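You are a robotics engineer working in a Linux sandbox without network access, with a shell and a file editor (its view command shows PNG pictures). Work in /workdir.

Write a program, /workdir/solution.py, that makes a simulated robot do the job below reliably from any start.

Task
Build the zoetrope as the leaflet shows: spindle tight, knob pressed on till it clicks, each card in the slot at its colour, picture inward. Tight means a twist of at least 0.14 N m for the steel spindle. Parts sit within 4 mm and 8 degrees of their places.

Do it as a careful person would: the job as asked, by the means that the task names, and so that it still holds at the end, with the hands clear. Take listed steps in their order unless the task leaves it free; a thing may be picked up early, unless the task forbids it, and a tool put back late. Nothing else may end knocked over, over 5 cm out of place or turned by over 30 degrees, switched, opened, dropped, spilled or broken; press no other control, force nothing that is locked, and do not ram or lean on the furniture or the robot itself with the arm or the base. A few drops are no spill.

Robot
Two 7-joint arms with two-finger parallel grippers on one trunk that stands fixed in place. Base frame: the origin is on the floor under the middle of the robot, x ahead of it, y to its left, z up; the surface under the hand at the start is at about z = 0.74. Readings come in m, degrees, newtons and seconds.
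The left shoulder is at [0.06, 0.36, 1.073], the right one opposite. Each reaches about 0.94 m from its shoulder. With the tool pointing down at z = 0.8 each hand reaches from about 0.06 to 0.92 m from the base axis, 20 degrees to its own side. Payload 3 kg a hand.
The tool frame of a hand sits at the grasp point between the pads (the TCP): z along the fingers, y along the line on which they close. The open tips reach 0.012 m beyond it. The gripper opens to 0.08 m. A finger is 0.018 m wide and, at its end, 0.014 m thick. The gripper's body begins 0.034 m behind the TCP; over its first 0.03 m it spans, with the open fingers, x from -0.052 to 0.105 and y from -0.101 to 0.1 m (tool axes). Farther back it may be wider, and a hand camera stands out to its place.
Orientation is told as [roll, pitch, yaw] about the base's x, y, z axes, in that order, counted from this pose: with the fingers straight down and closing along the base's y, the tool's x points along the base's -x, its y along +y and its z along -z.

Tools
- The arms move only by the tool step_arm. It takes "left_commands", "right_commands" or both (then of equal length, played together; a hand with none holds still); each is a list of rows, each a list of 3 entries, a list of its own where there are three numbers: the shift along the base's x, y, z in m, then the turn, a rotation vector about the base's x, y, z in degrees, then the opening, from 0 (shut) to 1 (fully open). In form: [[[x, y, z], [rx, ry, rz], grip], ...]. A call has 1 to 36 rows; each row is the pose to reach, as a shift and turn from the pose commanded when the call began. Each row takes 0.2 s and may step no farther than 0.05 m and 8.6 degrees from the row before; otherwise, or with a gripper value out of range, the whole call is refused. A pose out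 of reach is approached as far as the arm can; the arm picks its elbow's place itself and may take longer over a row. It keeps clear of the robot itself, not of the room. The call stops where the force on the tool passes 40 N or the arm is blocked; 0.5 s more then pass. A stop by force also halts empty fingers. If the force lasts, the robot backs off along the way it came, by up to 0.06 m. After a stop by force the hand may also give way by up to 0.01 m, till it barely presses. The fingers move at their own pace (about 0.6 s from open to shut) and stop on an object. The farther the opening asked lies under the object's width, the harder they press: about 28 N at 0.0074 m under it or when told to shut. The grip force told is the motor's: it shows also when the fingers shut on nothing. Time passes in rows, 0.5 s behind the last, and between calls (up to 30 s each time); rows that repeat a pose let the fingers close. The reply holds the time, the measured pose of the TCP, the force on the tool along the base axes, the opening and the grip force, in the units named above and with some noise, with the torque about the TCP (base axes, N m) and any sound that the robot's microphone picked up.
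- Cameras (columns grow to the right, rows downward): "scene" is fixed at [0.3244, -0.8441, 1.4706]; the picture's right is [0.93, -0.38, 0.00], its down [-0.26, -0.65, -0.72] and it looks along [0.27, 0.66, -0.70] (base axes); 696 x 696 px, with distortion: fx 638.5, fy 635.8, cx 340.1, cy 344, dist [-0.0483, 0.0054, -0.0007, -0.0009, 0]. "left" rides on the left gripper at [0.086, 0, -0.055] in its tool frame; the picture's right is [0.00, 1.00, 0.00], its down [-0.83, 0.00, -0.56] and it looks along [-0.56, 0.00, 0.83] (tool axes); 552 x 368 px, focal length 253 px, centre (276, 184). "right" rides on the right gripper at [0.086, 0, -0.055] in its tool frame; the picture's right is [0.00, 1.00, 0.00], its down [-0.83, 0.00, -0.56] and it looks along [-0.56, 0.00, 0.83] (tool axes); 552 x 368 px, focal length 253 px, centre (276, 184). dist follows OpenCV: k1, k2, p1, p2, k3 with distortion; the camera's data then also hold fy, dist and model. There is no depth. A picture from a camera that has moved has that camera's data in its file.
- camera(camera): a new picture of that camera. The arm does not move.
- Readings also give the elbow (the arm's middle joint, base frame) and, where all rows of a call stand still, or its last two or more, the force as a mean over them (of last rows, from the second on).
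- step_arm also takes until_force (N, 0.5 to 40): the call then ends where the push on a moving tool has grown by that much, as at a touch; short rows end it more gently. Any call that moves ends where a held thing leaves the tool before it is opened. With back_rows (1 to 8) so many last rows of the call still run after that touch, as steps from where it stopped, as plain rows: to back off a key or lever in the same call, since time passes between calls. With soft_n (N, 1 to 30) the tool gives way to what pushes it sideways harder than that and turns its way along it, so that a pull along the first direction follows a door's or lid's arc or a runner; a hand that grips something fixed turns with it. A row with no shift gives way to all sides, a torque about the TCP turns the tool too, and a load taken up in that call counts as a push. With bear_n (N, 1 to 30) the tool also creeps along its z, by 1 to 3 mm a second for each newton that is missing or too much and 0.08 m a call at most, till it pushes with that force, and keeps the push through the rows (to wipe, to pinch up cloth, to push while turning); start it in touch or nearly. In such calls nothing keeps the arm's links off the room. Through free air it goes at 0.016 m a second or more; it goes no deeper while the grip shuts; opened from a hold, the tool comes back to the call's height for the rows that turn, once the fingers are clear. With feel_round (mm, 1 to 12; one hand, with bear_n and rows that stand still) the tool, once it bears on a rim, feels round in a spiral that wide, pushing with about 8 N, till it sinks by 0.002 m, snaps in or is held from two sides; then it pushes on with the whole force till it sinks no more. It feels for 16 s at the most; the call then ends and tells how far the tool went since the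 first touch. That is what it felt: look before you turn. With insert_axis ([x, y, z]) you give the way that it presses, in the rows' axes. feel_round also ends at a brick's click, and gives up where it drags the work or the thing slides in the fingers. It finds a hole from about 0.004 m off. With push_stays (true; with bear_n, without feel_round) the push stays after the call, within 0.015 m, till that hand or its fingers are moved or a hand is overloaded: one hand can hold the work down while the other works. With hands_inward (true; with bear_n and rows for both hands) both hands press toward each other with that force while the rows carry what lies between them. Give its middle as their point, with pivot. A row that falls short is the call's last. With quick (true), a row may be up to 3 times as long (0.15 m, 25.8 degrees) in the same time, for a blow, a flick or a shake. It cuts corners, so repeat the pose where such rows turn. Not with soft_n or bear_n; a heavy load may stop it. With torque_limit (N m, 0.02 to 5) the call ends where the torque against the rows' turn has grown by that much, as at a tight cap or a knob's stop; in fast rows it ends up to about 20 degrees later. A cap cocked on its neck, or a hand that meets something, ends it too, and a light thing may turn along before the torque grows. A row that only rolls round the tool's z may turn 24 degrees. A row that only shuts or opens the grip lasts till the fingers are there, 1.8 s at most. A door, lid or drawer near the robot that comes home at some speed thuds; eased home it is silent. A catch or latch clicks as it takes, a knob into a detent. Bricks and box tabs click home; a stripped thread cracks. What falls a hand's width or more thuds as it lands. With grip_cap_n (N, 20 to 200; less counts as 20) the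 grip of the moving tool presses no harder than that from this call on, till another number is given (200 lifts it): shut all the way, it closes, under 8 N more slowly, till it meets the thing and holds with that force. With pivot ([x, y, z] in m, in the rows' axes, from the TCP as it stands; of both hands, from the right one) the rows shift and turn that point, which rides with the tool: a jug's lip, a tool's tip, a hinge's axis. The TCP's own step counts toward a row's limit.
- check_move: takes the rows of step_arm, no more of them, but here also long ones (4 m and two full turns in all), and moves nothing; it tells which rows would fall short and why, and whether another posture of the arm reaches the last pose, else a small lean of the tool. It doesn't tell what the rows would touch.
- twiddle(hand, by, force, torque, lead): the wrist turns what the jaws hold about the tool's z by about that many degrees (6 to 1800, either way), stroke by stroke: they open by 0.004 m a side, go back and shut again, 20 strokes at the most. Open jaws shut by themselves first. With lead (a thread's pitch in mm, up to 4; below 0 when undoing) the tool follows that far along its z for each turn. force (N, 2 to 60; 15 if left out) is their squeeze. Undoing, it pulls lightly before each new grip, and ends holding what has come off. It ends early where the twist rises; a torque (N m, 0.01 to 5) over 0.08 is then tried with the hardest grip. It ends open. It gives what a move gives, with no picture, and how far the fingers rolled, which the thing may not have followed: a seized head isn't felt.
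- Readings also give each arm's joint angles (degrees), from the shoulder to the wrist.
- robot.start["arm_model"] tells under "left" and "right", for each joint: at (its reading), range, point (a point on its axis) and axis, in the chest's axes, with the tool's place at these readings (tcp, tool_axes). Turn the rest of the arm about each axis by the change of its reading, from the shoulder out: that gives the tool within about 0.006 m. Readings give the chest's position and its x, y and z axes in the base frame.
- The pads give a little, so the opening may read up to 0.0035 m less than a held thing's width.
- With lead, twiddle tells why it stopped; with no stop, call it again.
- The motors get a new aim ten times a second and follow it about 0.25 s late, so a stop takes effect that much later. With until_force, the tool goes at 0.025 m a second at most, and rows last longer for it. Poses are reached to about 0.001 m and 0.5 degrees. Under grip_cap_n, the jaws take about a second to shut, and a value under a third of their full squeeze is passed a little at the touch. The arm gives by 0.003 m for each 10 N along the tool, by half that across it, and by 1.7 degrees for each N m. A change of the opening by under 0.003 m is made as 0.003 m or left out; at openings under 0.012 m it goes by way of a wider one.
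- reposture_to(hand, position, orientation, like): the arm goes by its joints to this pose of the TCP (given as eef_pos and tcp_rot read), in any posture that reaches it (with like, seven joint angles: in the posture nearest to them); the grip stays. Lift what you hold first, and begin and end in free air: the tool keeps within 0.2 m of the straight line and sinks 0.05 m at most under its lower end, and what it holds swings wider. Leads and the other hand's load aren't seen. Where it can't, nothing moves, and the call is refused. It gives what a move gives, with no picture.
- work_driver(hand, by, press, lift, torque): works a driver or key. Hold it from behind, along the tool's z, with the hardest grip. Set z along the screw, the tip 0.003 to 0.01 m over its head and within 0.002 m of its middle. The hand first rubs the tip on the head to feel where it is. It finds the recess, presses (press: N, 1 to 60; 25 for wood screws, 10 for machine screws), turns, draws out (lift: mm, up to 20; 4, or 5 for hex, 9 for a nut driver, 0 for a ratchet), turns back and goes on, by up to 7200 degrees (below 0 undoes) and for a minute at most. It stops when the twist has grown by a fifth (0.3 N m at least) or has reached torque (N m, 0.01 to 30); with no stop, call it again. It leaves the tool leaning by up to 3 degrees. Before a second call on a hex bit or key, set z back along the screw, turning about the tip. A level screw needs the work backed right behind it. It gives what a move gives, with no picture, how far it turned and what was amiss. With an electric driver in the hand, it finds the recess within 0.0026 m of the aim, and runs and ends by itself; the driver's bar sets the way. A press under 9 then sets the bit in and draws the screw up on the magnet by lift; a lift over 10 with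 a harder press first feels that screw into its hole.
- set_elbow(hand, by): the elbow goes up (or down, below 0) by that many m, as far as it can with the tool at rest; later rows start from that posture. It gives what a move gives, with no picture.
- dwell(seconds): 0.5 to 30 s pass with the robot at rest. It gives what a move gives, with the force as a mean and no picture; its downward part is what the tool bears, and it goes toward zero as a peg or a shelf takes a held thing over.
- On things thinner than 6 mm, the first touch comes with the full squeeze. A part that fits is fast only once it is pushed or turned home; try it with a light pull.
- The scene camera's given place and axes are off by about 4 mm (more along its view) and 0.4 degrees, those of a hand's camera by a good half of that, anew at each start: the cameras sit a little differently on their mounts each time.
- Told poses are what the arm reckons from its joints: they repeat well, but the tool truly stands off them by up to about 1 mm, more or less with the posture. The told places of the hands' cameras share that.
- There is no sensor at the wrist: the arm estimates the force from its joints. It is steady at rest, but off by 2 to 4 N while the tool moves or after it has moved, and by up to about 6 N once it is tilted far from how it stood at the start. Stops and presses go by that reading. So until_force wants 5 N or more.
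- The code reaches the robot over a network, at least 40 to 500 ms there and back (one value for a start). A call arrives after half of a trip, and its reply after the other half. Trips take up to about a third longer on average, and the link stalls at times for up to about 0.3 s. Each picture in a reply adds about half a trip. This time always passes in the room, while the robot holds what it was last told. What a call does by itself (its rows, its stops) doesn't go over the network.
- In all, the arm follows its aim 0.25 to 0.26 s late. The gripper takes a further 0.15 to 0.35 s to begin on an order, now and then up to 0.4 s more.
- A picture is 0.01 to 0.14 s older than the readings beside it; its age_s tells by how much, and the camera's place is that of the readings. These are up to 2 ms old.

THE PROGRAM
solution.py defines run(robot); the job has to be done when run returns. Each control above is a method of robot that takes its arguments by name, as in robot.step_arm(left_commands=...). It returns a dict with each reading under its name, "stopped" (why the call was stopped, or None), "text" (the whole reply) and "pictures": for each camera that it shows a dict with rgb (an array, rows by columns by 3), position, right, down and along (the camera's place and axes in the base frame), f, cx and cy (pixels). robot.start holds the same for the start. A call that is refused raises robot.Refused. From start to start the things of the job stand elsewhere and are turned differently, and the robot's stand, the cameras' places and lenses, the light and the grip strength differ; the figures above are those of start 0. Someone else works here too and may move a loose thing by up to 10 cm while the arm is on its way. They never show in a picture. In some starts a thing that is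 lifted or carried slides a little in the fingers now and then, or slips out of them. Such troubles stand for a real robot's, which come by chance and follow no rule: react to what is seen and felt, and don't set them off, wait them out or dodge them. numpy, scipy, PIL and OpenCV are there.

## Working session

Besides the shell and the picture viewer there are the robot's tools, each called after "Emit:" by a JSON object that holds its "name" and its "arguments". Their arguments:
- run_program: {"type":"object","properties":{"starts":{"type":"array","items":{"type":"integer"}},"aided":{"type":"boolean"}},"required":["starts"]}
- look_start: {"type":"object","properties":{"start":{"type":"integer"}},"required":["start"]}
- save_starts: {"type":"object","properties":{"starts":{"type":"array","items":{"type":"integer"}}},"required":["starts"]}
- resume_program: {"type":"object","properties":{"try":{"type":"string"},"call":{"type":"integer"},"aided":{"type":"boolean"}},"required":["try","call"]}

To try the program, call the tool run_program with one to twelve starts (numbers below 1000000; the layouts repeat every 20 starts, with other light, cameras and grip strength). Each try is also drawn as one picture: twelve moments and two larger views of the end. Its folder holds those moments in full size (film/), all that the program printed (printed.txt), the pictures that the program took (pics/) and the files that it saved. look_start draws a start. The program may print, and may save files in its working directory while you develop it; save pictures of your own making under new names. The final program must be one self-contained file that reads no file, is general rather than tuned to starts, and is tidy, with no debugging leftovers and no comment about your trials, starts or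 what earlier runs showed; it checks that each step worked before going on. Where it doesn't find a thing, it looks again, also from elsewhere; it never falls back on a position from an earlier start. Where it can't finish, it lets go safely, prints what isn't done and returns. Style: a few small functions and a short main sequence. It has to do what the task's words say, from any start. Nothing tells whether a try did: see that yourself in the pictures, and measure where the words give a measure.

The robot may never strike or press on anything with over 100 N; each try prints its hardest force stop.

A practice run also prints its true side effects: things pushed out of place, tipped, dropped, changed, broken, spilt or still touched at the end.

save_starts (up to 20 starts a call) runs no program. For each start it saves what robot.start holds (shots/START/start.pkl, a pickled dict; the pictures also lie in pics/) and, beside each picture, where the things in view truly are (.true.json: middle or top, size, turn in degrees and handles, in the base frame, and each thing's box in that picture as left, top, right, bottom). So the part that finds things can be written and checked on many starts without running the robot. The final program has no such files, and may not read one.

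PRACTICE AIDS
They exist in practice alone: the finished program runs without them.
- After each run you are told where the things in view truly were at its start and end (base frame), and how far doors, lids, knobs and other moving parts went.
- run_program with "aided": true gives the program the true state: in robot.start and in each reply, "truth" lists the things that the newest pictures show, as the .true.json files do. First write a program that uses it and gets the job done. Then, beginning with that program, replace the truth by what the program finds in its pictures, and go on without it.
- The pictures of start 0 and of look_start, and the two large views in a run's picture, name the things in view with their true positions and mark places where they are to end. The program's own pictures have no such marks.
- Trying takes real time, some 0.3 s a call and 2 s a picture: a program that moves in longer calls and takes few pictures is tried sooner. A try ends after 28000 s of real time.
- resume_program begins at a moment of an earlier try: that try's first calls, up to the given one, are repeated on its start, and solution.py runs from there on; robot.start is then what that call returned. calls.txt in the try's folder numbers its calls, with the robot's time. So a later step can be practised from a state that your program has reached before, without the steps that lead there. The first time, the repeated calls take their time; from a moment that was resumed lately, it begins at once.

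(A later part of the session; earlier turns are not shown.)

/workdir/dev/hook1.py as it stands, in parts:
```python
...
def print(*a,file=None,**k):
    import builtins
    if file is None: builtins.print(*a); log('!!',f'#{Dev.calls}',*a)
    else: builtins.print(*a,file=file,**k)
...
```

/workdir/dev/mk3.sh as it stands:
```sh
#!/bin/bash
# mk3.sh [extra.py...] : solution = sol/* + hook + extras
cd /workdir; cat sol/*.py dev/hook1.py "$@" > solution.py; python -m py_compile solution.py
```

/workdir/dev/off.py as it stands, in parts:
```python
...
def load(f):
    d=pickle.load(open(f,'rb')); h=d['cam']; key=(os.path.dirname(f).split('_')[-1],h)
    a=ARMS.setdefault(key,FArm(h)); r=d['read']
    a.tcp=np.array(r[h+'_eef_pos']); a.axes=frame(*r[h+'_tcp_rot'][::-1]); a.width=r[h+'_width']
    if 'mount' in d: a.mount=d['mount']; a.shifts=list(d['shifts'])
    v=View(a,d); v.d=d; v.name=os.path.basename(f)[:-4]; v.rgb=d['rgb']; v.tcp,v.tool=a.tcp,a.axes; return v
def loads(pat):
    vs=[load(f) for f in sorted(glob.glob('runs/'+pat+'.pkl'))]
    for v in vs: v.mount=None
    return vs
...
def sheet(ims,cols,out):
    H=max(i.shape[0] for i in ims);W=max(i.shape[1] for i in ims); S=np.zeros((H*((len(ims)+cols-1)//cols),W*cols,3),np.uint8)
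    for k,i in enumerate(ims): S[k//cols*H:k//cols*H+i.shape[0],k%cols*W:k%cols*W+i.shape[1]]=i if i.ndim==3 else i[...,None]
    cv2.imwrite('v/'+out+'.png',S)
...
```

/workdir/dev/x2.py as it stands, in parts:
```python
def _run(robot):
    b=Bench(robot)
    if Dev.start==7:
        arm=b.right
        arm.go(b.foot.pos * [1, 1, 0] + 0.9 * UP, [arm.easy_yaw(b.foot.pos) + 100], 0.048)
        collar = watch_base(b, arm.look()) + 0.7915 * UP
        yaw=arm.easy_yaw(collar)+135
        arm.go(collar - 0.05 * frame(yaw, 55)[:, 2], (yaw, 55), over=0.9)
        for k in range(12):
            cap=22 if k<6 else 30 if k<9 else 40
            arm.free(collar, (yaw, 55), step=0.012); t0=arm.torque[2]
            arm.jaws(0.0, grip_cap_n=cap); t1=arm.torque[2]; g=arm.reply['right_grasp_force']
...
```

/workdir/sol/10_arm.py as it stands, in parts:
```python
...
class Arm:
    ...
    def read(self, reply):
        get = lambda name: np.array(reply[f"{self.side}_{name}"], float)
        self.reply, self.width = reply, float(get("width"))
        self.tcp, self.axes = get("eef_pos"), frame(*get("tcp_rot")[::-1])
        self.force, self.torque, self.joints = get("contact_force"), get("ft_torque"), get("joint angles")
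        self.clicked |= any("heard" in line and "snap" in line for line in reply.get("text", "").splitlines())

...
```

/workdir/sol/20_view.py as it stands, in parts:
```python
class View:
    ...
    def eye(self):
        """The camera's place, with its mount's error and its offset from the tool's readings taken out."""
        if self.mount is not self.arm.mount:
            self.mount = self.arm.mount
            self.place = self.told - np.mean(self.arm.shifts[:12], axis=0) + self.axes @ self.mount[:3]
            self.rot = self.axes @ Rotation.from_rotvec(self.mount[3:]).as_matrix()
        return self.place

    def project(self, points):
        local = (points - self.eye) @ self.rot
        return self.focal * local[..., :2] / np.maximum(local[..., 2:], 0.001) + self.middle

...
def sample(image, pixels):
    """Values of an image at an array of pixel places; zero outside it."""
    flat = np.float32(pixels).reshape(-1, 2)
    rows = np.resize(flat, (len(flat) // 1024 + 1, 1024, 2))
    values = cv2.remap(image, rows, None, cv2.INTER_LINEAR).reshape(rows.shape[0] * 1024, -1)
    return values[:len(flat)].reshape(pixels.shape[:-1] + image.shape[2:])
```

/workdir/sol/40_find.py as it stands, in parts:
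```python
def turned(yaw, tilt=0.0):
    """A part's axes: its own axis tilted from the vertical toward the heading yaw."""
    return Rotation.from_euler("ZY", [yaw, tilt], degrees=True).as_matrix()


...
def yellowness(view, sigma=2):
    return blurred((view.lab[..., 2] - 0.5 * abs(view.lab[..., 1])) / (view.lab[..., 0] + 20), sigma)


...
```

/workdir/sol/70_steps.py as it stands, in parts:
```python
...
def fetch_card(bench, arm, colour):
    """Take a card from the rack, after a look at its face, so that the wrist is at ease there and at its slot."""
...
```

```bash
cd /workdir; cut -c1-230 runs/026_start7/log.txt; grep -v watch_base runs/027_start2/log.txt | sed 's/array//g; s/np.float64//g' | cut -c1-260
```

```text
resume ('025_start7', 167) 284.7
      REACH 168 right row 15 (row 15: the arm would meet the other arm; short by 0.006 m and 3.0 degrees) [0.5137, -0.1789, 0.9443] [-0.4, -0.1, 113.8] [22.8, 0.6, -1.0, 138.7, 0.2, 40.3, -92.2]
Traceback (most recent call last):
  File "solution.py", line 1370, in run
    try: _run(Dev.robot)
         ~~~~^^^^^^^^^^^
  File "solution.py", line 1378, in _run
    arm.go(b.foot.pos * [1, 1, 0] + 0.9 * UP, [arm.easy_yaw(b.foot.pos) + 100], 0.048)
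    ~~~~~~^^^^^^^^^^^^^^^^^^^^^^^^^^^^^^^^^^^^^^^^^^^^^^^^^^^^^^^^^^^^^^^^^^^^^^^^^^^^
  File "solution.py", line 153, in go
    self.free(pos, ang, gap)
    ~~~~~~~~~^^^^^^^^^^^^^^^
  File "solution.py", line 128, in free
    self.move(pos, ang, gap, step, turn, hold=1)
    ~~~~~~~~~^^^^^^^^^^^^^^^^^^^^^^^^^^^^^^^^^^^
  File "solution.py", line 118, in move
    return self.plan(pos, ang, gap, step, turn, hold).play(**options)
           ~~~~~~~~~~~~~~~~~~~~~~~~~~~~~~~~~~~~~~~~~~~~~~~^^^^^^^^^^^
  File "solution.py", line 114, in play
    raise Mishap(f"the {self.side} arm " + (stopped or "does not reach"))
<run_path>.Mishap: the right arm does not reach

resume ('025_start2', 255) 580.5
      swing 257 r [ 0.38 -0.38  0.99] [ -4 -35   0 165   0  50  -4] park
   card card [0.5374 0.4642 0.83  ] s0.60 err[ 1.2 -1.9  0. ] tilt2 [41. 49. 31.] 21.0
   #262 p0 shut_on card [0.5388 0.4639 0.83  ] s0.00 err[-0.2 -2.1 -0. ] tilt0 w0.0019 ang[-101.    0.    0.] held[-0.3  0.  -5.8]
off 0 0 [([-1.4,  1. , -0.4]), False, (-0.4), ([-1.1,  2.3,  0.7])] ([0.579, 0.029, 0.813], 19.0, 0) ([0.553, 0.103, 0.845], 19.0, 0)
off 0 0 [([-0.3,  1.1,  2.5]), False, (0.5), ([-0.7,  0.2,  1.6])] ([0.579, 0.029, 0.813], 19.0, 0) ([0.552, 0.103, 0.846], 19.0, 0)
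off 1 0 [([-0.9,  0.9,  1.6]), False, (-0.3), ([0.6, 0.8, 1.1])] ([0.579, 0.029, 0.813], 20.0, 0) ([0.551, 0.104, 0.845], 20.0, 0)
off -1 0 [([-1.3,  1.2,  0.1]), True, (9.9), ([-0.4,  1.6,  3.3]), False, (-0.5), ([-0.6,  1.5,  0.6])] ([0.579, 0.029, 0.813], 20.0, 0) ([0.552, 0.102, 0.845], 20.0, 1)
off 1.6 0 [([-1. ,  1.4,  0.7]), False, (-0.3), ([-0.7,  0.6,  1. ])] ([0.579, 0.029, 0.813], 20.0, 0) ([0.551, 0.103, 0.845], 20.0, 0)
off -1.6 0 [([-0.2,  1.2,  0.2]), False, (0.2), ([0. , 1.5, 1.8])] ([0.579, 0.029, 0.813], 21.0, 2) ([0.551, 0.102, 0.846], 21.0, 1)
off 0 1.5 [([0.1, 1.4, 0.8]), False, (0.4), ([0.9, 2.4, 3.2])] ([0.579, 0.029, 0.813], 22.0, 2) ([0.548, 0.102, 0.846], 21.0, 0)
off 0 -1.5 [([-0.7,  1.7,  0.4]), True, (7.3), ([ 0.2,  1.9, -1.3]), False, (0.1), ([-0.4,  0.8,  0.1])] ([0.579, 0.029, 0.813], 22.0, 0) ([0.549, 0.102, 0.845], 23.0, 0)
off 0 0 [([ 0.3,  0.8, -0.9]), True, (7.3), ([-1.1,  1.4,  0.3]), False, (0.1), ([-0.8,  1.1,  2.1])] ([0.579, 0.029, 0.813], 22.0, 0) ([0.549, 0.101, 0.845], 22.0, 0)
   #324 p9 lower card [0.5497 0.1026 0.8873] s0.00 err[0.7 0.7 0.3] tilt0 above0.3 F[-0.7  0.2  1.2]
([0.548, 0.105, 0.845], 22.0, 5)
end 706.8 326 188.1622748374939
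```

```bash
cd /workdir; cat > /tmp/a.py <<'E'
import glob,pickle,numpy as np,re
for s in (0,2,3,5,6,11,12,13,14):
    fs=sorted(glob.glob(f'/workdir/runs/025_start{s}/p*fetch_card.pkl')); prev=None; out=[]
    for f in fs:
        d=pickle.load(open(f,'rb')); c={t['name']:(np.array(t['centre']),t['yaw']) for t in d['truth'] if 'card' in t['name'] and abs(t['centre'][2]-.788)<.002}
        if prev:
            k=[n for n in c if n in prev]
            if k: m=np.mean([c[n][0]-prev[n][0] for n in k],0)*1000; out.append(f'{m[0]:.1f},{m[1]:.1f}')
        prev=c
    print(s,' '.join(out))
E
python /tmp/a.py; sed -i 's/arm=b.right$/arm=b.use(b.right)/' dev/x2.py; dev/mk3.sh dev/x2.py
```

```text
0 0.0,0.0 0.0,0.0 0.0,0.0 0.0,0.0 0.0,0.0 0.0,0.0 -1.3,0.0 0.0,0.0 0.0,0.0 0.0,0.0 0.0,0.0
2 -0.1,0.0 0.0,0.0 0.0,0.0 -0.6,0.0 0.0,0.0 -0.2,0.0 0.0,0.0 0.0,0.0 0.0,0.0 0.0,0.0 0.0,0.0
3 0.3,0.1 0.0,0.0 0.0,0.0 0.0,0.0 0.0,0.0 0.0,0.0 0.0,0.0 -0.3,0.0 0.0,0.0 0.0,0.0 1.0,0.0
5 0.0,0.0 1.6,-9.0 -2.2,0.0 0.0,0.0 0.0,0.0 0.0,0.0 0.0,0.0 0.0,0.0 0.0,0.0 0.0,0.0
6 -0.3,0.0 0.0,0.0 0.0,0.0 0.0,0.0 0.0,0.0 -0.2,0.2 -0.2,0.0 0.3,0.0 0.0,0.0 0.0,-1.0 0.0,0.0
11 0.0,0.0 -0.8,0.4 0.0,0.0 -0.3,0.0 0.0,0.0 -0.3,0.0 0.0,0.0 0.0,0.0 0.0,0.0 0.0,0.0 0.0,0.0
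12 0.2,0.0 0.0,0.0 -0.1,0.0 0.0,0.0 0.0,0.0 -0.7,0.3 0.0,0.0 0.0,0.0 0.0,0.0 0.0,0.0 0.0,0.0
13 0.0,0.0 0.0,0.0 0.0,0.0 0.0,0.0 -0.9,0.6 0.2,0.0 0.0,0.0 0.0,0.0 0.0,-0.3 0.0,0.0 0.0,0.0 0.0,0.0 0.0,0.0
14 0.0,0.0 0.0,0.0 0.0,0.0 0.0,0.0 0.0,0.0 0.0,0.0 0.0,0.0 -0.1,0.0 0.0,0.0 0.0,0.0 0.0,0.0 -0.4,0.0 0.0,0.0
```

Emit:
{"name": "resume_program", "arguments": {"try": "025_start7", "call": 167, "aided": true}}

```text
start 7: the program ran to its end; ended at 429 s after 54 calls; force stops 0; side effects: none; picture: runs/028_start7/film.png
truly, at the start (base frame, m): zoetrope foot middle [0.619, -0.112, 0.757], turned -87.0 degrees; brass bearing ring middle [0.52, -0.357, 0.763], turned -127.0 degrees; red zoetrope card middle [0.511, 0.317, 0.788], turned -93.0 degrees; orange zoetrope card middle [0.569, 0.17, 0.788], turned -93.0 degrees; yellow zoetrope card middle [0.705, 0.235, 0.788], turned -93.0 degrees; green zoetrope card middle [0.577, 0.313, 0.788], turned -93.0 degrees; teal zoetrope card middle [0.635, 0.166, 0.788], turned -93.0 degrees; blue zoetrope card middle [0.507, 0.245, 0.788], turned -93.0 degrees; purple zoetrope card middle [0.642, 0.31, 0.788], turned -93.0 degrees; pink zoetrope card middle [0.701, 0.163, 0.788], turned -93.0 degrees; brown zoetrope card middle [0.573, 0.242, 0.788], turned -93.0 degrees; grey zoetrope card middle [0.708, 0.307, 0.788], turned -93.0 degrees; white zoetrope card middle [0.503, 0.173, 0.788], turned -93.0 degrees; black zoetrope card middle [0.639, 0.238, 0.788], turned -93.0 degrees; slotted zoetrope dish middle [0.721, -0.32, 0.773], turned -89.0 degrees; steel spindle middle [0.51, -0.253, 0.751], turned -28.0 degrees
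truly, at the end (base frame, m): zoetrope foot middle [0.582, -0.07, 0.757], turned -93.0 degrees; red zoetrope card middle [0.511, 0.317, 0.788], turned -93.0 degrees; orange zoetrope card middle [0.569, 0.17, 0.788], turned -93.0 degrees; yellow zoetrope card middle [0.705, 0.235, 0.788], turned -93.0 degrees; green zoetrope card middle [0.577, 0.313, 0.788], turned -93.0 degrees; teal zoetrope card middle [0.635, 0.166, 0.788], turned -93.0 degrees; blue zoetrope card middle [0.507, 0.245, 0.788], turned -93.0 degrees; purple zoetrope card middle [0.642, 0.31, 0.788], turned -93.0 degrees; pink zoetrope card middle [0.701, 0.163, 0.788], turned -93.0 degrees; brown zoetrope card middle [0.573, 0.242, 0.788], turned -93.0 degrees; grey zoetrope card middle [0.708, 0.307, 0.788], turned -93.0 degrees; white zoetrope card middle [0.503, 0.173, 0.788], turned -93.0 degrees; black zoetrope card middle [0.639, 0.238, 0.788], turned -93.0 degrees; slotted zoetrope dish middle [0.721, -0.32, 0.773], turned -89.0 degrees; steel spindle middle [0.582, -0.07, 0.802], turned 39.0 degrees; spindle knob middle [0.553, -0.531, 0.767], turned 169.0 degrees
```

```bash
cd /workdir; cut -c1-230 runs/028_start7/log.txt
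```

```text
resume ('025_start7', 167) 284.7
      swing 169 l [0.38 0.38 0.99] [ -4 -35   0 165   0  50  -4] park
   #171 p0 watch_base foot [ 0.5848 -0.0705  0.74  ] s0.64 err[0.8 0.5 0. ] tilt0
0 grip 15.3 Tz -0.12 -0.13 0.17 -0.01 d 0.18 F [ 2.9 -2.4  5.7] ([0.584, -0.07, 0.802], 45.0, 0) ([0.584, -0.07, 0.757], -87.0, 0)
1 grip 14.2 Tz 0.02 0.08 0.2 -0.02 d 0.22 F [ 6.9 -0.4  6.1] ([0.584, -0.07, 0.802], 45.0, 0) ([0.584, -0.07, 0.757], -87.0, 0)
2 grip 16.5 Tz -0.09 -0.2 0.1 -0.03 d 0.13 F [5.2 0.6 3.4] ([0.584, -0.07, 0.802], 45.0, 0) ([0.584, -0.07, 0.757], -87.0, 0)
3 grip 15.3 Tz -0.1 0.05 0.11 -0.1 d 0.21 F [4.4 0.8 3.1] ([0.584, -0.07, 0.802], 45.0, 0) ([0.584, -0.07, 0.757], -87.0, 0)
4 grip 23.4 Tz 0.0 0.03 0.14 -0.03 d 0.17 F [ 1.7 -3.   5.3] ([0.584, -0.07, 0.802], 44.0, 0) ([0.584, -0.07, 0.757], -88.0, 0)
5 grip 0.1 Tz -0.2 -0.19 -0.04 -0.19 d 0.15 F [ 3.5 -2.6  5.6] ([0.583, -0.07, 0.802], 44.0, 0) ([0.583, -0.07, 0.757], -89.0, 0)
6 grip 26.3 Tz -0.11 -0.27 0.14 0.01 d 0.13 F [ 2.7 -2.   4.4] ([0.583, -0.07, 0.802], 44.0, 0) ([0.583, -0.07, 0.757], -89.0, 0)
7 grip 26.2 Tz -0.15 -0.13 0.09 -0.12 d 0.21 F [ 1.3 -2.3  4.5] ([0.583, -0.07, 0.802], 43.0, 0) ([0.583, -0.07, 0.757], -89.0, 0)
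8 grip 25.5 Tz 0.06 0.02 0.08 0.0 d 0.08 F [ 1.3 -1.3  3.8] ([0.583, -0.07, 0.802], 43.0, 0) ([0.583, -0.07, 0.757], -89.0, 0)
9 grip 39.1 Tz -0.1 -0.01 0.14 -0.01 d 0.15 F [ 0.6 -1.3  5.3] ([0.583, -0.07, 0.802], 42.0, 0) ([0.583, -0.07, 0.757], -90.0, 0)
10 grip 38.6 Tz 0.09 0.15 0.1 -0.18 d 0.28 F [-0.7 -0.1  3.6] ([0.583, -0.07, 0.802], 40.0, 0) ([0.583, -0.07, 0.757], -93.0, 0)
11 grip 38.4 Tz -0.1 -0.14 0.11 -0.21 d 0.32 F [ 2.6 -0.2  5.1] ([0.583, -0.07, 0.802], 39.0, 0) ([0.583, -0.07, 0.757], -93.0, 0)
end 429.0 221 272.9299201965332
```

```bash
cd /workdir
cat > /tmp/a.py <<'E'
exec(open('/workdir/dev/off.py').read())
ims=[]
for run in ('025_start0','025_start12'):
    vs=loads(run+'/p*left_sweep')[:4]; last=loads(run+'/p*fetch_card')[-1]
    for v in vs: v.arm.mount=last.d['mount']; v.mount=None
    T=[t for t in vs[1].d['truth']+vs[2].d['truth']+vs[0].d['truth']+vs[3].d['truth'] if 'card' in t['name']]; T={t['name']:t for t in T}
    c=np.mean([t['centre'] for t in T.values()],0); yaw=np.median([t['yaw'] for t in T.values()])+90; print(len(T),c,yaw)
    a=np.arange(-170,170,.5)/1000; X,Y=np.meshgrid(a,a,indexing='ij'); P=np.r_[c[:2],.758]+np.dstack([X,Y,0*X])@turned(yaw).T
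    for v in vs[:1]+[last]:
        im=sample(np.ascontiguousarray(v.rgb[...,::-1]),v.project(P)); ims.append(cv2.resize(im,(510,510),interpolation=cv2.INTER_AREA))
    for v in vs:
        y=sample(yellowness(v,.7),v.project(P)); ok=sample(v.clear,v.project(P))>.99
        px=np.nanmedian(np.where(ok,y,np.nan)[:,180:500],1); py=np.nanmedian(np.where(ok,y,np.nan)[120:560],0)
        f=lambda p:a[np.flatnonzero(p>np.nanmax(p)/2)[[0,-1]]]*1000
        print(v.eye.round(2),f(px),f(py))
sheet(ims,2,'a')
E
python /tmp/a.py 2>&1 | grep -v -i "warn\|nanmedian"
```

```text
12 [0.6503 0.3    0.788 ] 0.0
[0.41 0.4  1.05] [155.5 169.5] [-125.5  125.5]
[0.57 0.4  1.05] [-92.  159.5] [-126.   125.5]
[0.57 0.2  1.05] [-93. 159.] [-126.  125.]
[0.41 0.2  1.04] [-146.5  160.5] [-126.   124.5]
12 [0.6057 0.2925 0.788 ] -1.0
[0.4  0.4  1.05] [-146.   159.5] [-124.  126.]
[0.56 0.4  1.05] [-52. 159.] [-126.  126.]
[0.56 0.2  1.05] [-52. 158.] [-126.  126.]
[0.4  0.2  1.05] [-145.   169.5] [-123.5  125.5]
```

View /workdir/v/a.png

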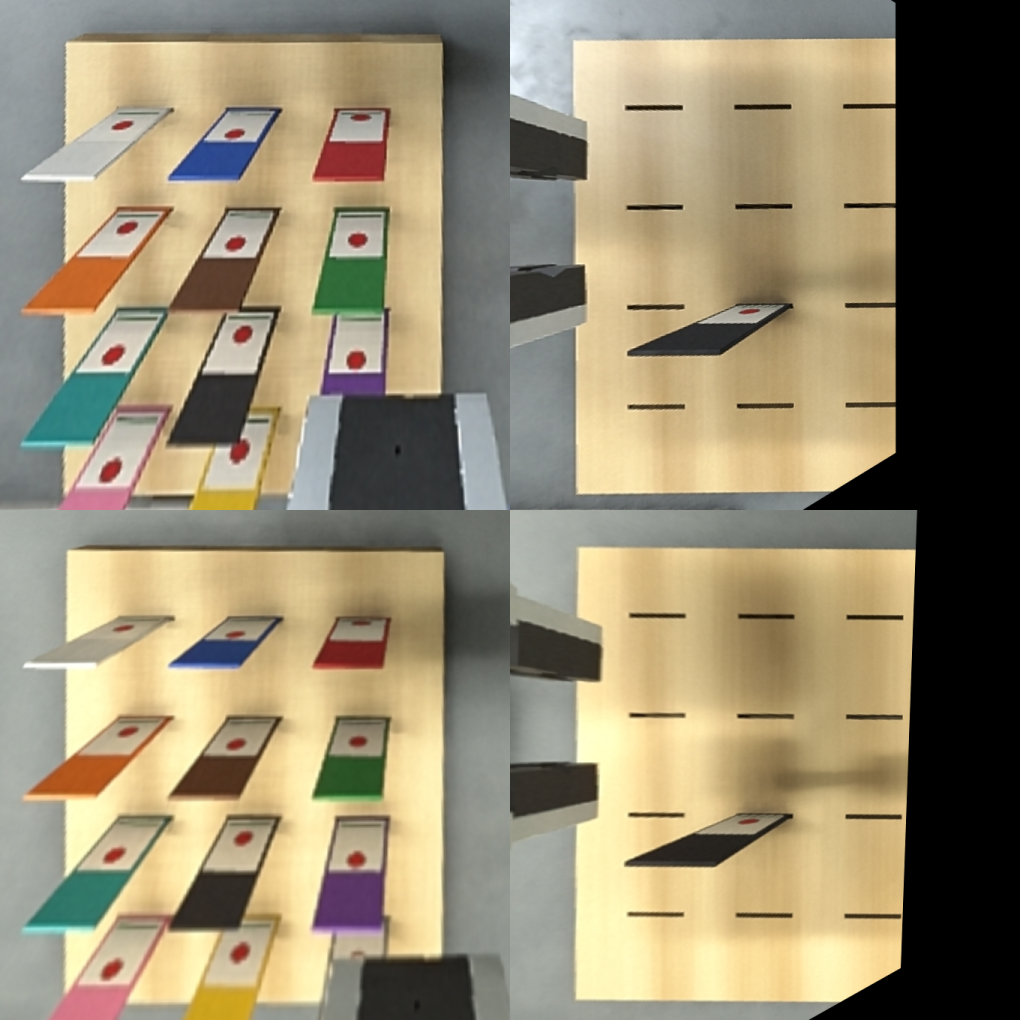

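```bash
cd /workdir; wc -l sol/*.py; cat sol/00_head.py sol/10_arm.py sol/20_view.py
```

```text
   28 sol/00_head.py
  156 sol/10_arm.py
   58 sol/20_view.py
  177 sol/30_shapes.py
  175 sol/40_find.py
  184 sol/50_bench.py
  214 sol/60_hands.py
  210 sol/70_steps.py
   41 sol/90_main.py
 1243 total
"""Builds the zoetrope: spindle, brass ring, dish, knob, then the twelve cards.

Every part is found and measured with the hands' cameras, by fitting its outline to the pictures.
Lengths are in metres and angles in degrees; a tool's orientation is (yaw, pitch, roll).
"""
from collections import namedtuple

import cv2
import numpy as np
from scipy.optimize import least_squares, linear_sum_assignment
from scipy.spatial.transform import Rotation

UP = np.array([0.0, 0.0, 1.0])
TABLE, BOARD, RACK_TOP = 0.74, 0.758, 0.83  # heights of the table, the boards and the racked cards
SEATS = {"spindle": 0.781, "ring": 0.793, "dish": 0.798, "knob": 0.838, "card": 0.887}  # origins' heights when built
SPINDLE_TIP, THREAD, PITCH, SLOT_RING = 0.84, 0.0085, 0.00125, 0.079
COLOURS = {  # in the leaflet's order, which is the dots' order clockwise; as L, a, b
    "red": (48, 59, 34), "orange": (64, 33, 57), "yellow": (82, -5, 73), "green": (51, -42, 30),
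    "teal": (55, -29, -10), "blue": (40, 18, -53), "purple": (43, 39, -43), "pink": (74, 36, -5),
    "brown": (38, 15, 23), "grey": (61, -1, -3), "white": (89, 0, 0), "black": (23, 0, -2)}
TONES = np.array(list(COLOURS.values()), float)
CAMERA = np.array([0.0856, 0.0, -0.0546])  # in the tool frame
SIGHT = np.array([-0.5619, 0.0, 0.8272])
FINGER = [(0.0005, 0.0105), (0.014, 0.0105), (0.017, -0.008), (0.028, -0.028), (0.028, -0.045), (0.0005, -0.045)]


class Mishap(Exception):
    """A step did not go as it should; it may be tried again."""


def frame(yaw, pitch=0.0, roll=0.0):
    """Tool axes (columns) for the given angles; a pitch over 0 raises the camera's side."""
    turn = Rotation.from_euler("ZYX", [yaw, pitch, roll], degrees=True)
    return turn.as_matrix() @ np.diag([-1.0, 1.0, -1.0])


def heading(vector):
    return np.degrees(np.arctan2(vector[1], vector[0]))


def wrapped(angle, middle=0.0):
    return middle + (angle - middle + 180) % 360 - 180


class Arm:
    """One arm: tracks its commanded pose, its camera's mount and what it holds."""

    def __init__(self, robot, side):
        self.robot, self.side, self.queue = robot, side, []
        self.sign = 1 if side == "right" else -1
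        self.shoulder = np.array([0.06, -0.36 * self.sign, 1.073])
        self.mount, self.shifts = np.zeros(6), []
        self.held, self.looks, self.grip_width, self.clicked = None, None, 0.0, False
        self.read(robot.start)
        self.pos, self.rot, self.gap = self.tcp, self.axes, self.width
        self.ang = np.array(robot.start[side + "_tcp_rot"][::-1], float)

    def read(self, reply):
        get = lambda name: np.array(reply[f"{self.side}_{name}"], float)
        self.reply, self.width = reply, float(get("width"))
        self.tcp, self.axes = get("eef_pos"), frame(*get("tcp_rot")[::-1])
        self.force, self.torque, self.joints = get("contact_force"), get("ft_torque"), get("joint angles")
        self.clicked |= any("heard" in line and "snap" in line for line in reply.get("text", "").splitlines())

    def easy_yaw(self, pos):
        """The yaw at which the wrist is in the middle of its range; it turns 160 degrees either way."""
        return heading(pos - self.shoulder) + 45 * self.sign

    def spare(self, pos, ang=(0.0,)):
        """How much farther than to this pose the arm could stretch."""
        along = frame(*ang)[:, 2]
        wrist = pos - 0.207 * along - self.shoulder
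        return 0.719 - np.hypot(np.linalg.norm(np.cross(wrist, along)) - 0.088, wrist @ along)

    def plan(self, pos=None, ang=None, gap=None, step=0.045, turn=8.3, hold=0):
        """Queue a straight leg that speeds up and slows down over two rows."""
        pos0, ang0, gap0 = self.queue[-1] if self.queue else (self.pos, self.ang, self.gap)
        pos = pos0 if pos is None else np.array(pos, float)
        ang = ang0 if ang is None else np.r_[ang, 0.0, 0.0][:3]
        gap = gap0 if gap is None else gap
        length = max(np.linalg.norm(pos - pos0) / step, np.linalg.norm(ang - ang0) / turn)
        for count in range(1, 999):
            share = np.minimum(np.minimum(np.arange(count), np.arange(count)[::-1]) + 1.0, 3.0)
            if length * share.max() <= share.sum():
                break
        for s in np.r_[np.cumsum(share) / share.sum(), np.ones(hold)]:
            self.queue.append((pos0 + s * (pos - pos0), ang0 + s * (ang - ang0), gap))
        return self

    def play(self, **options):
        """Send the queued rows. Tells whether they ended at a touch; any other stop is a mishap."""
        queue, self.queue = self.queue, []
        while queue:
            count = 1
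            while count < min(36, len(queue)) and np.linalg.norm(queue[count][1] - self.ang) < 175:
                count += 1
            part, queue, start = queue[:count], queue[count:], self.pos
            rows = [[list(pos - self.pos),
                     list(Rotation.from_matrix(frame(*ang) @ self.rot.T).as_rotvec(degrees=True)),
                     float(np.clip(gap / 0.08, 0, 1))] for pos, ang, gap in part]
            self.read(self.robot.step_arm(**{self.side + "_commands": rows}, **options))
            self.pos, self.ang, self.gap = part[-1]
            self.rot, stopped = frame(*self.ang), self.reply["stopped"]
            if stopped and "row's line" in stopped:
                way = unit(self.pos - start)
                self.pos = start + way * (way @ (self.tcp - start))
                return True
            if stopped or any(key.startswith(self.side + " hand out of reach") for key in self.reply):
                short = np.linalg.norm(self.pos - self.tcp) > 0.004 or np.linalg.norm(self.rot - self.axes) > 0.07
                miss = lambda ang: (frame(*ang) - self.axes).ravel()
                near = min((ang for _, ang, _ in part), key=lambda ang: np.linalg.norm(miss(ang)))
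                self.pos, self.rot, self.ang = self.tcp, self.axes, least_squares(miss, near).x
                if (stopped or short) and "feel_round" not in options:
                    raise Mishap(f"the {self.side} arm " + (stopped or "does not reach"))
        return False

    def move(self, pos=None, ang=None, gap=None, step=0.045, turn=8.3, hold=0, **options):
        return self.plan(pos, ang, gap, step, turn, hold).play(**options)

    def resync(self):
        """In free air the commanded pose is the measured one, but for the motors' small error."""
        miss, twist = self.tcp - self.pos, Rotation.from_matrix(self.axes @ self.rot.T).as_rotvec()
        self.pos = self.pos + miss * (1.0 if np.linalg.norm(miss) > 0.0013 else 0.3)
        self.rot = Rotation.from_rotvec(twist * (1.0 if np.linalg.norm(twist) > 0.018 else 0.3)).as_matrix() @ self.rot

    def free(self, pos=None, ang=None, gap=None, step=0.045, turn=8.3):
        """A straight move that ends in free air."""
        self.move(pos, ang, gap, step, turn, hold=1)
        self.resync()

    def swing(self, pos, ang):
        """Go by the joints to a pose high over the table, in the arm's natural posture."""
        bearing, ang = heading(pos - self.shoulder), np.r_[ang, 0.0, 0.0][:3]
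        like = [bearing * self.sign, 20, 0, 120, 0, 50, (bearing - ang[0]) * self.sign]
        self.read(self.robot.reposture_to(hand=self.side, position=list(pos), orientation=list(ang[::-1]), like=like))
        self.pos, self.rot, self.ang = self.tcp, self.axes, ang

    def unwind(self, twist=80):
        """Bring the arm back to its natural posture if its upper part has twisted out of it."""
        if abs(self.joints[2]) > twist:
            self.free([*self.pos[:2], max(self.pos[2], 1.03)])
            self.swing(self.pos, self.ang)

    def go(self, pos, ang, gap=None, over=0.92):
        """Travel: up to a safe height, across and down."""
        ang = np.r_[ang, 0.0, 0.0][:3]
        if np.linalg.norm((pos - self.pos)[:2]) > 0.015 or np.linalg.norm(ang - self.ang) > 15:
            self.unwind()
            if self.pos[2] < over - 0.005:
                self.plan([*self.pos[:2], over])
            if pos[2] < over - 0.005:
                self.plan([*pos[:2], over], ang, gap)
        self.free(pos, ang, gap)

    def touch(self, pos, force=6.0):
        """Move slowly and straight till the tool meets something; tells whether it did."""
        return self.move(pos, step=0.005, until_force=force)

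    def jaws(self, gap, **options):
        self.move(gap=gap, **options)

    def park(self):
        self.free([*self.pos[:2], max(self.pos[2], 0.99)])
        self.swing(np.array([0.38, -0.38 * self.sign, 0.99]), [0])

    def look(self):
        return View(self, self.robot.camera(camera=self.side)["pictures"][self.side])

    def look_at(self, point, yaw, pitch, distance):
        """Aim the camera at a point, more aslant if the arm does not reach otherwise."""
        place = lambda: point - frame(yaw, pitch) @ (CAMERA + distance * SIGHT)
        while pitch > -20 and self.spare(place(), (yaw, pitch)) < 0.015:
            pitch -= 5
        self.go(place(), (yaw, pitch), over=0.86)
        return self.look()

    def in_tool(self, part):
        """A part's pose in the tool frame, centred between the pads."""
        return Part(part.shape, (part.pos - self.tcp) @ self.axes * [1, 0, 1], self.axes.T @ part.rot, part.score)

    def carried(self, part=None):
        """The held part, or another pose in the tool frame, in the base frame."""
        part = part or self.held
        return Part(part.shape, self.tcp + self.axes @ part.pos, self.axes @ part.rot)


class View:
    """A picture of a hand's camera, with its pose and without the hand's own fingers."""

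    def __init__(self, arm, picture):
        self.arm, self.focal = arm, picture["f"]
        self.middle = np.array([picture["cx"], picture["cy"]]) - 0.5
        arm.shifts.append(picture["position"] - arm.tcp - arm.axes @ CAMERA)
        self.told = np.array(picture["position"], float)
        self.axes = Rotation.from_matrix(np.array([picture[key] for key in ("right", "down", "along")]).T).as_matrix()
        self.lab = cv2.cvtColor(np.float32(picture["rgb"]) / 255, cv2.COLOR_RGB2Lab)
        self.clear, self.fields, self.mount = np.ones(self.lab.shape[:2], np.float32), {}, None
        for side in (-1, 1):
            corners = [[x, side * (arm.width / 2 + y), z] for x in (-0.009, 0.009) for y, z in FINGER]
            pixels = self.project(arm.tcp + np.array(corners) @ arm.axes.T)
            cv2.fillConvexPoly(self.clear, cv2.convexHull(np.int32(pixels.round())), 0)
        self.clear = cv2.erode(self.clear, np.ones((5, 5)), borderValue=0)

    @property
    def eye(self):
        """The camera's place, with its mount's error and its offset from the tool's readings taken out."""
        if self.mount is not self.arm.mount:
            self.mount = self.arm.mount
            self.place = self.told - np.mean(self.arm.shifts[:12], axis=0) + self.axes @ self.mount[:3]
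            self.rot = self.axes @ Rotation.from_rotvec(self.mount[3:]).as_matrix()
        return self.place

    def project(self, points):
        local = (points - self.eye) @ self.rot
        return self.focal * local[..., :2] / np.maximum(local[..., 2:], 0.001) + self.middle

    def normals(self, points, tangents):
        """Unit normals, in the picture, of the curves through the points."""
        along = self.project(points + 0.0001 * tangents) - self.project(points)
        return unit(along[..., ::-1] * [1, -1])

    def grain(self, blur):
        """The direction of the edge at each pixel, as a double angle, as long as it is distinct."""
        if blur not in self.fields:
            smooth = cv2.GaussianBlur(self.lab, (0, 0), blur)
            dy, dx = np.gradient(smooth, axis=(0, 1))
            xx, yy, xy = (dx * dx).sum(2), (dy * dy).sum(2), (dx * dy).sum(2)
            weight = self.clear / (xx + yy + 3 * np.median(xx + yy) + 0.5 / blur ** 2)
            self.fields[blur] = np.dstack([(xx - yy) * weight, 2 * xy * weight])
        return self.fields[blur]


def unit(vectors):
    return vectors / np.maximum(np.linalg.norm(vectors, axis=-1, keepdims=True), 1e-12)


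def sample(image, pixels):
    """Values of an image at an array of pixel places; zero outside it."""
    flat = np.float32(pixels).reshape(-1, 2)
    rows = np.resize(flat, (len(flat) // 1024 + 1, 1024, 2))
    values = cv2.remap(image, rows, None, cv2.INTER_LINEAR).reshape(rows.shape[0] * 1024, -1)
    return values[:len(flat)].reshape(pixels.shape[:-1] + image.shape[2:])
```

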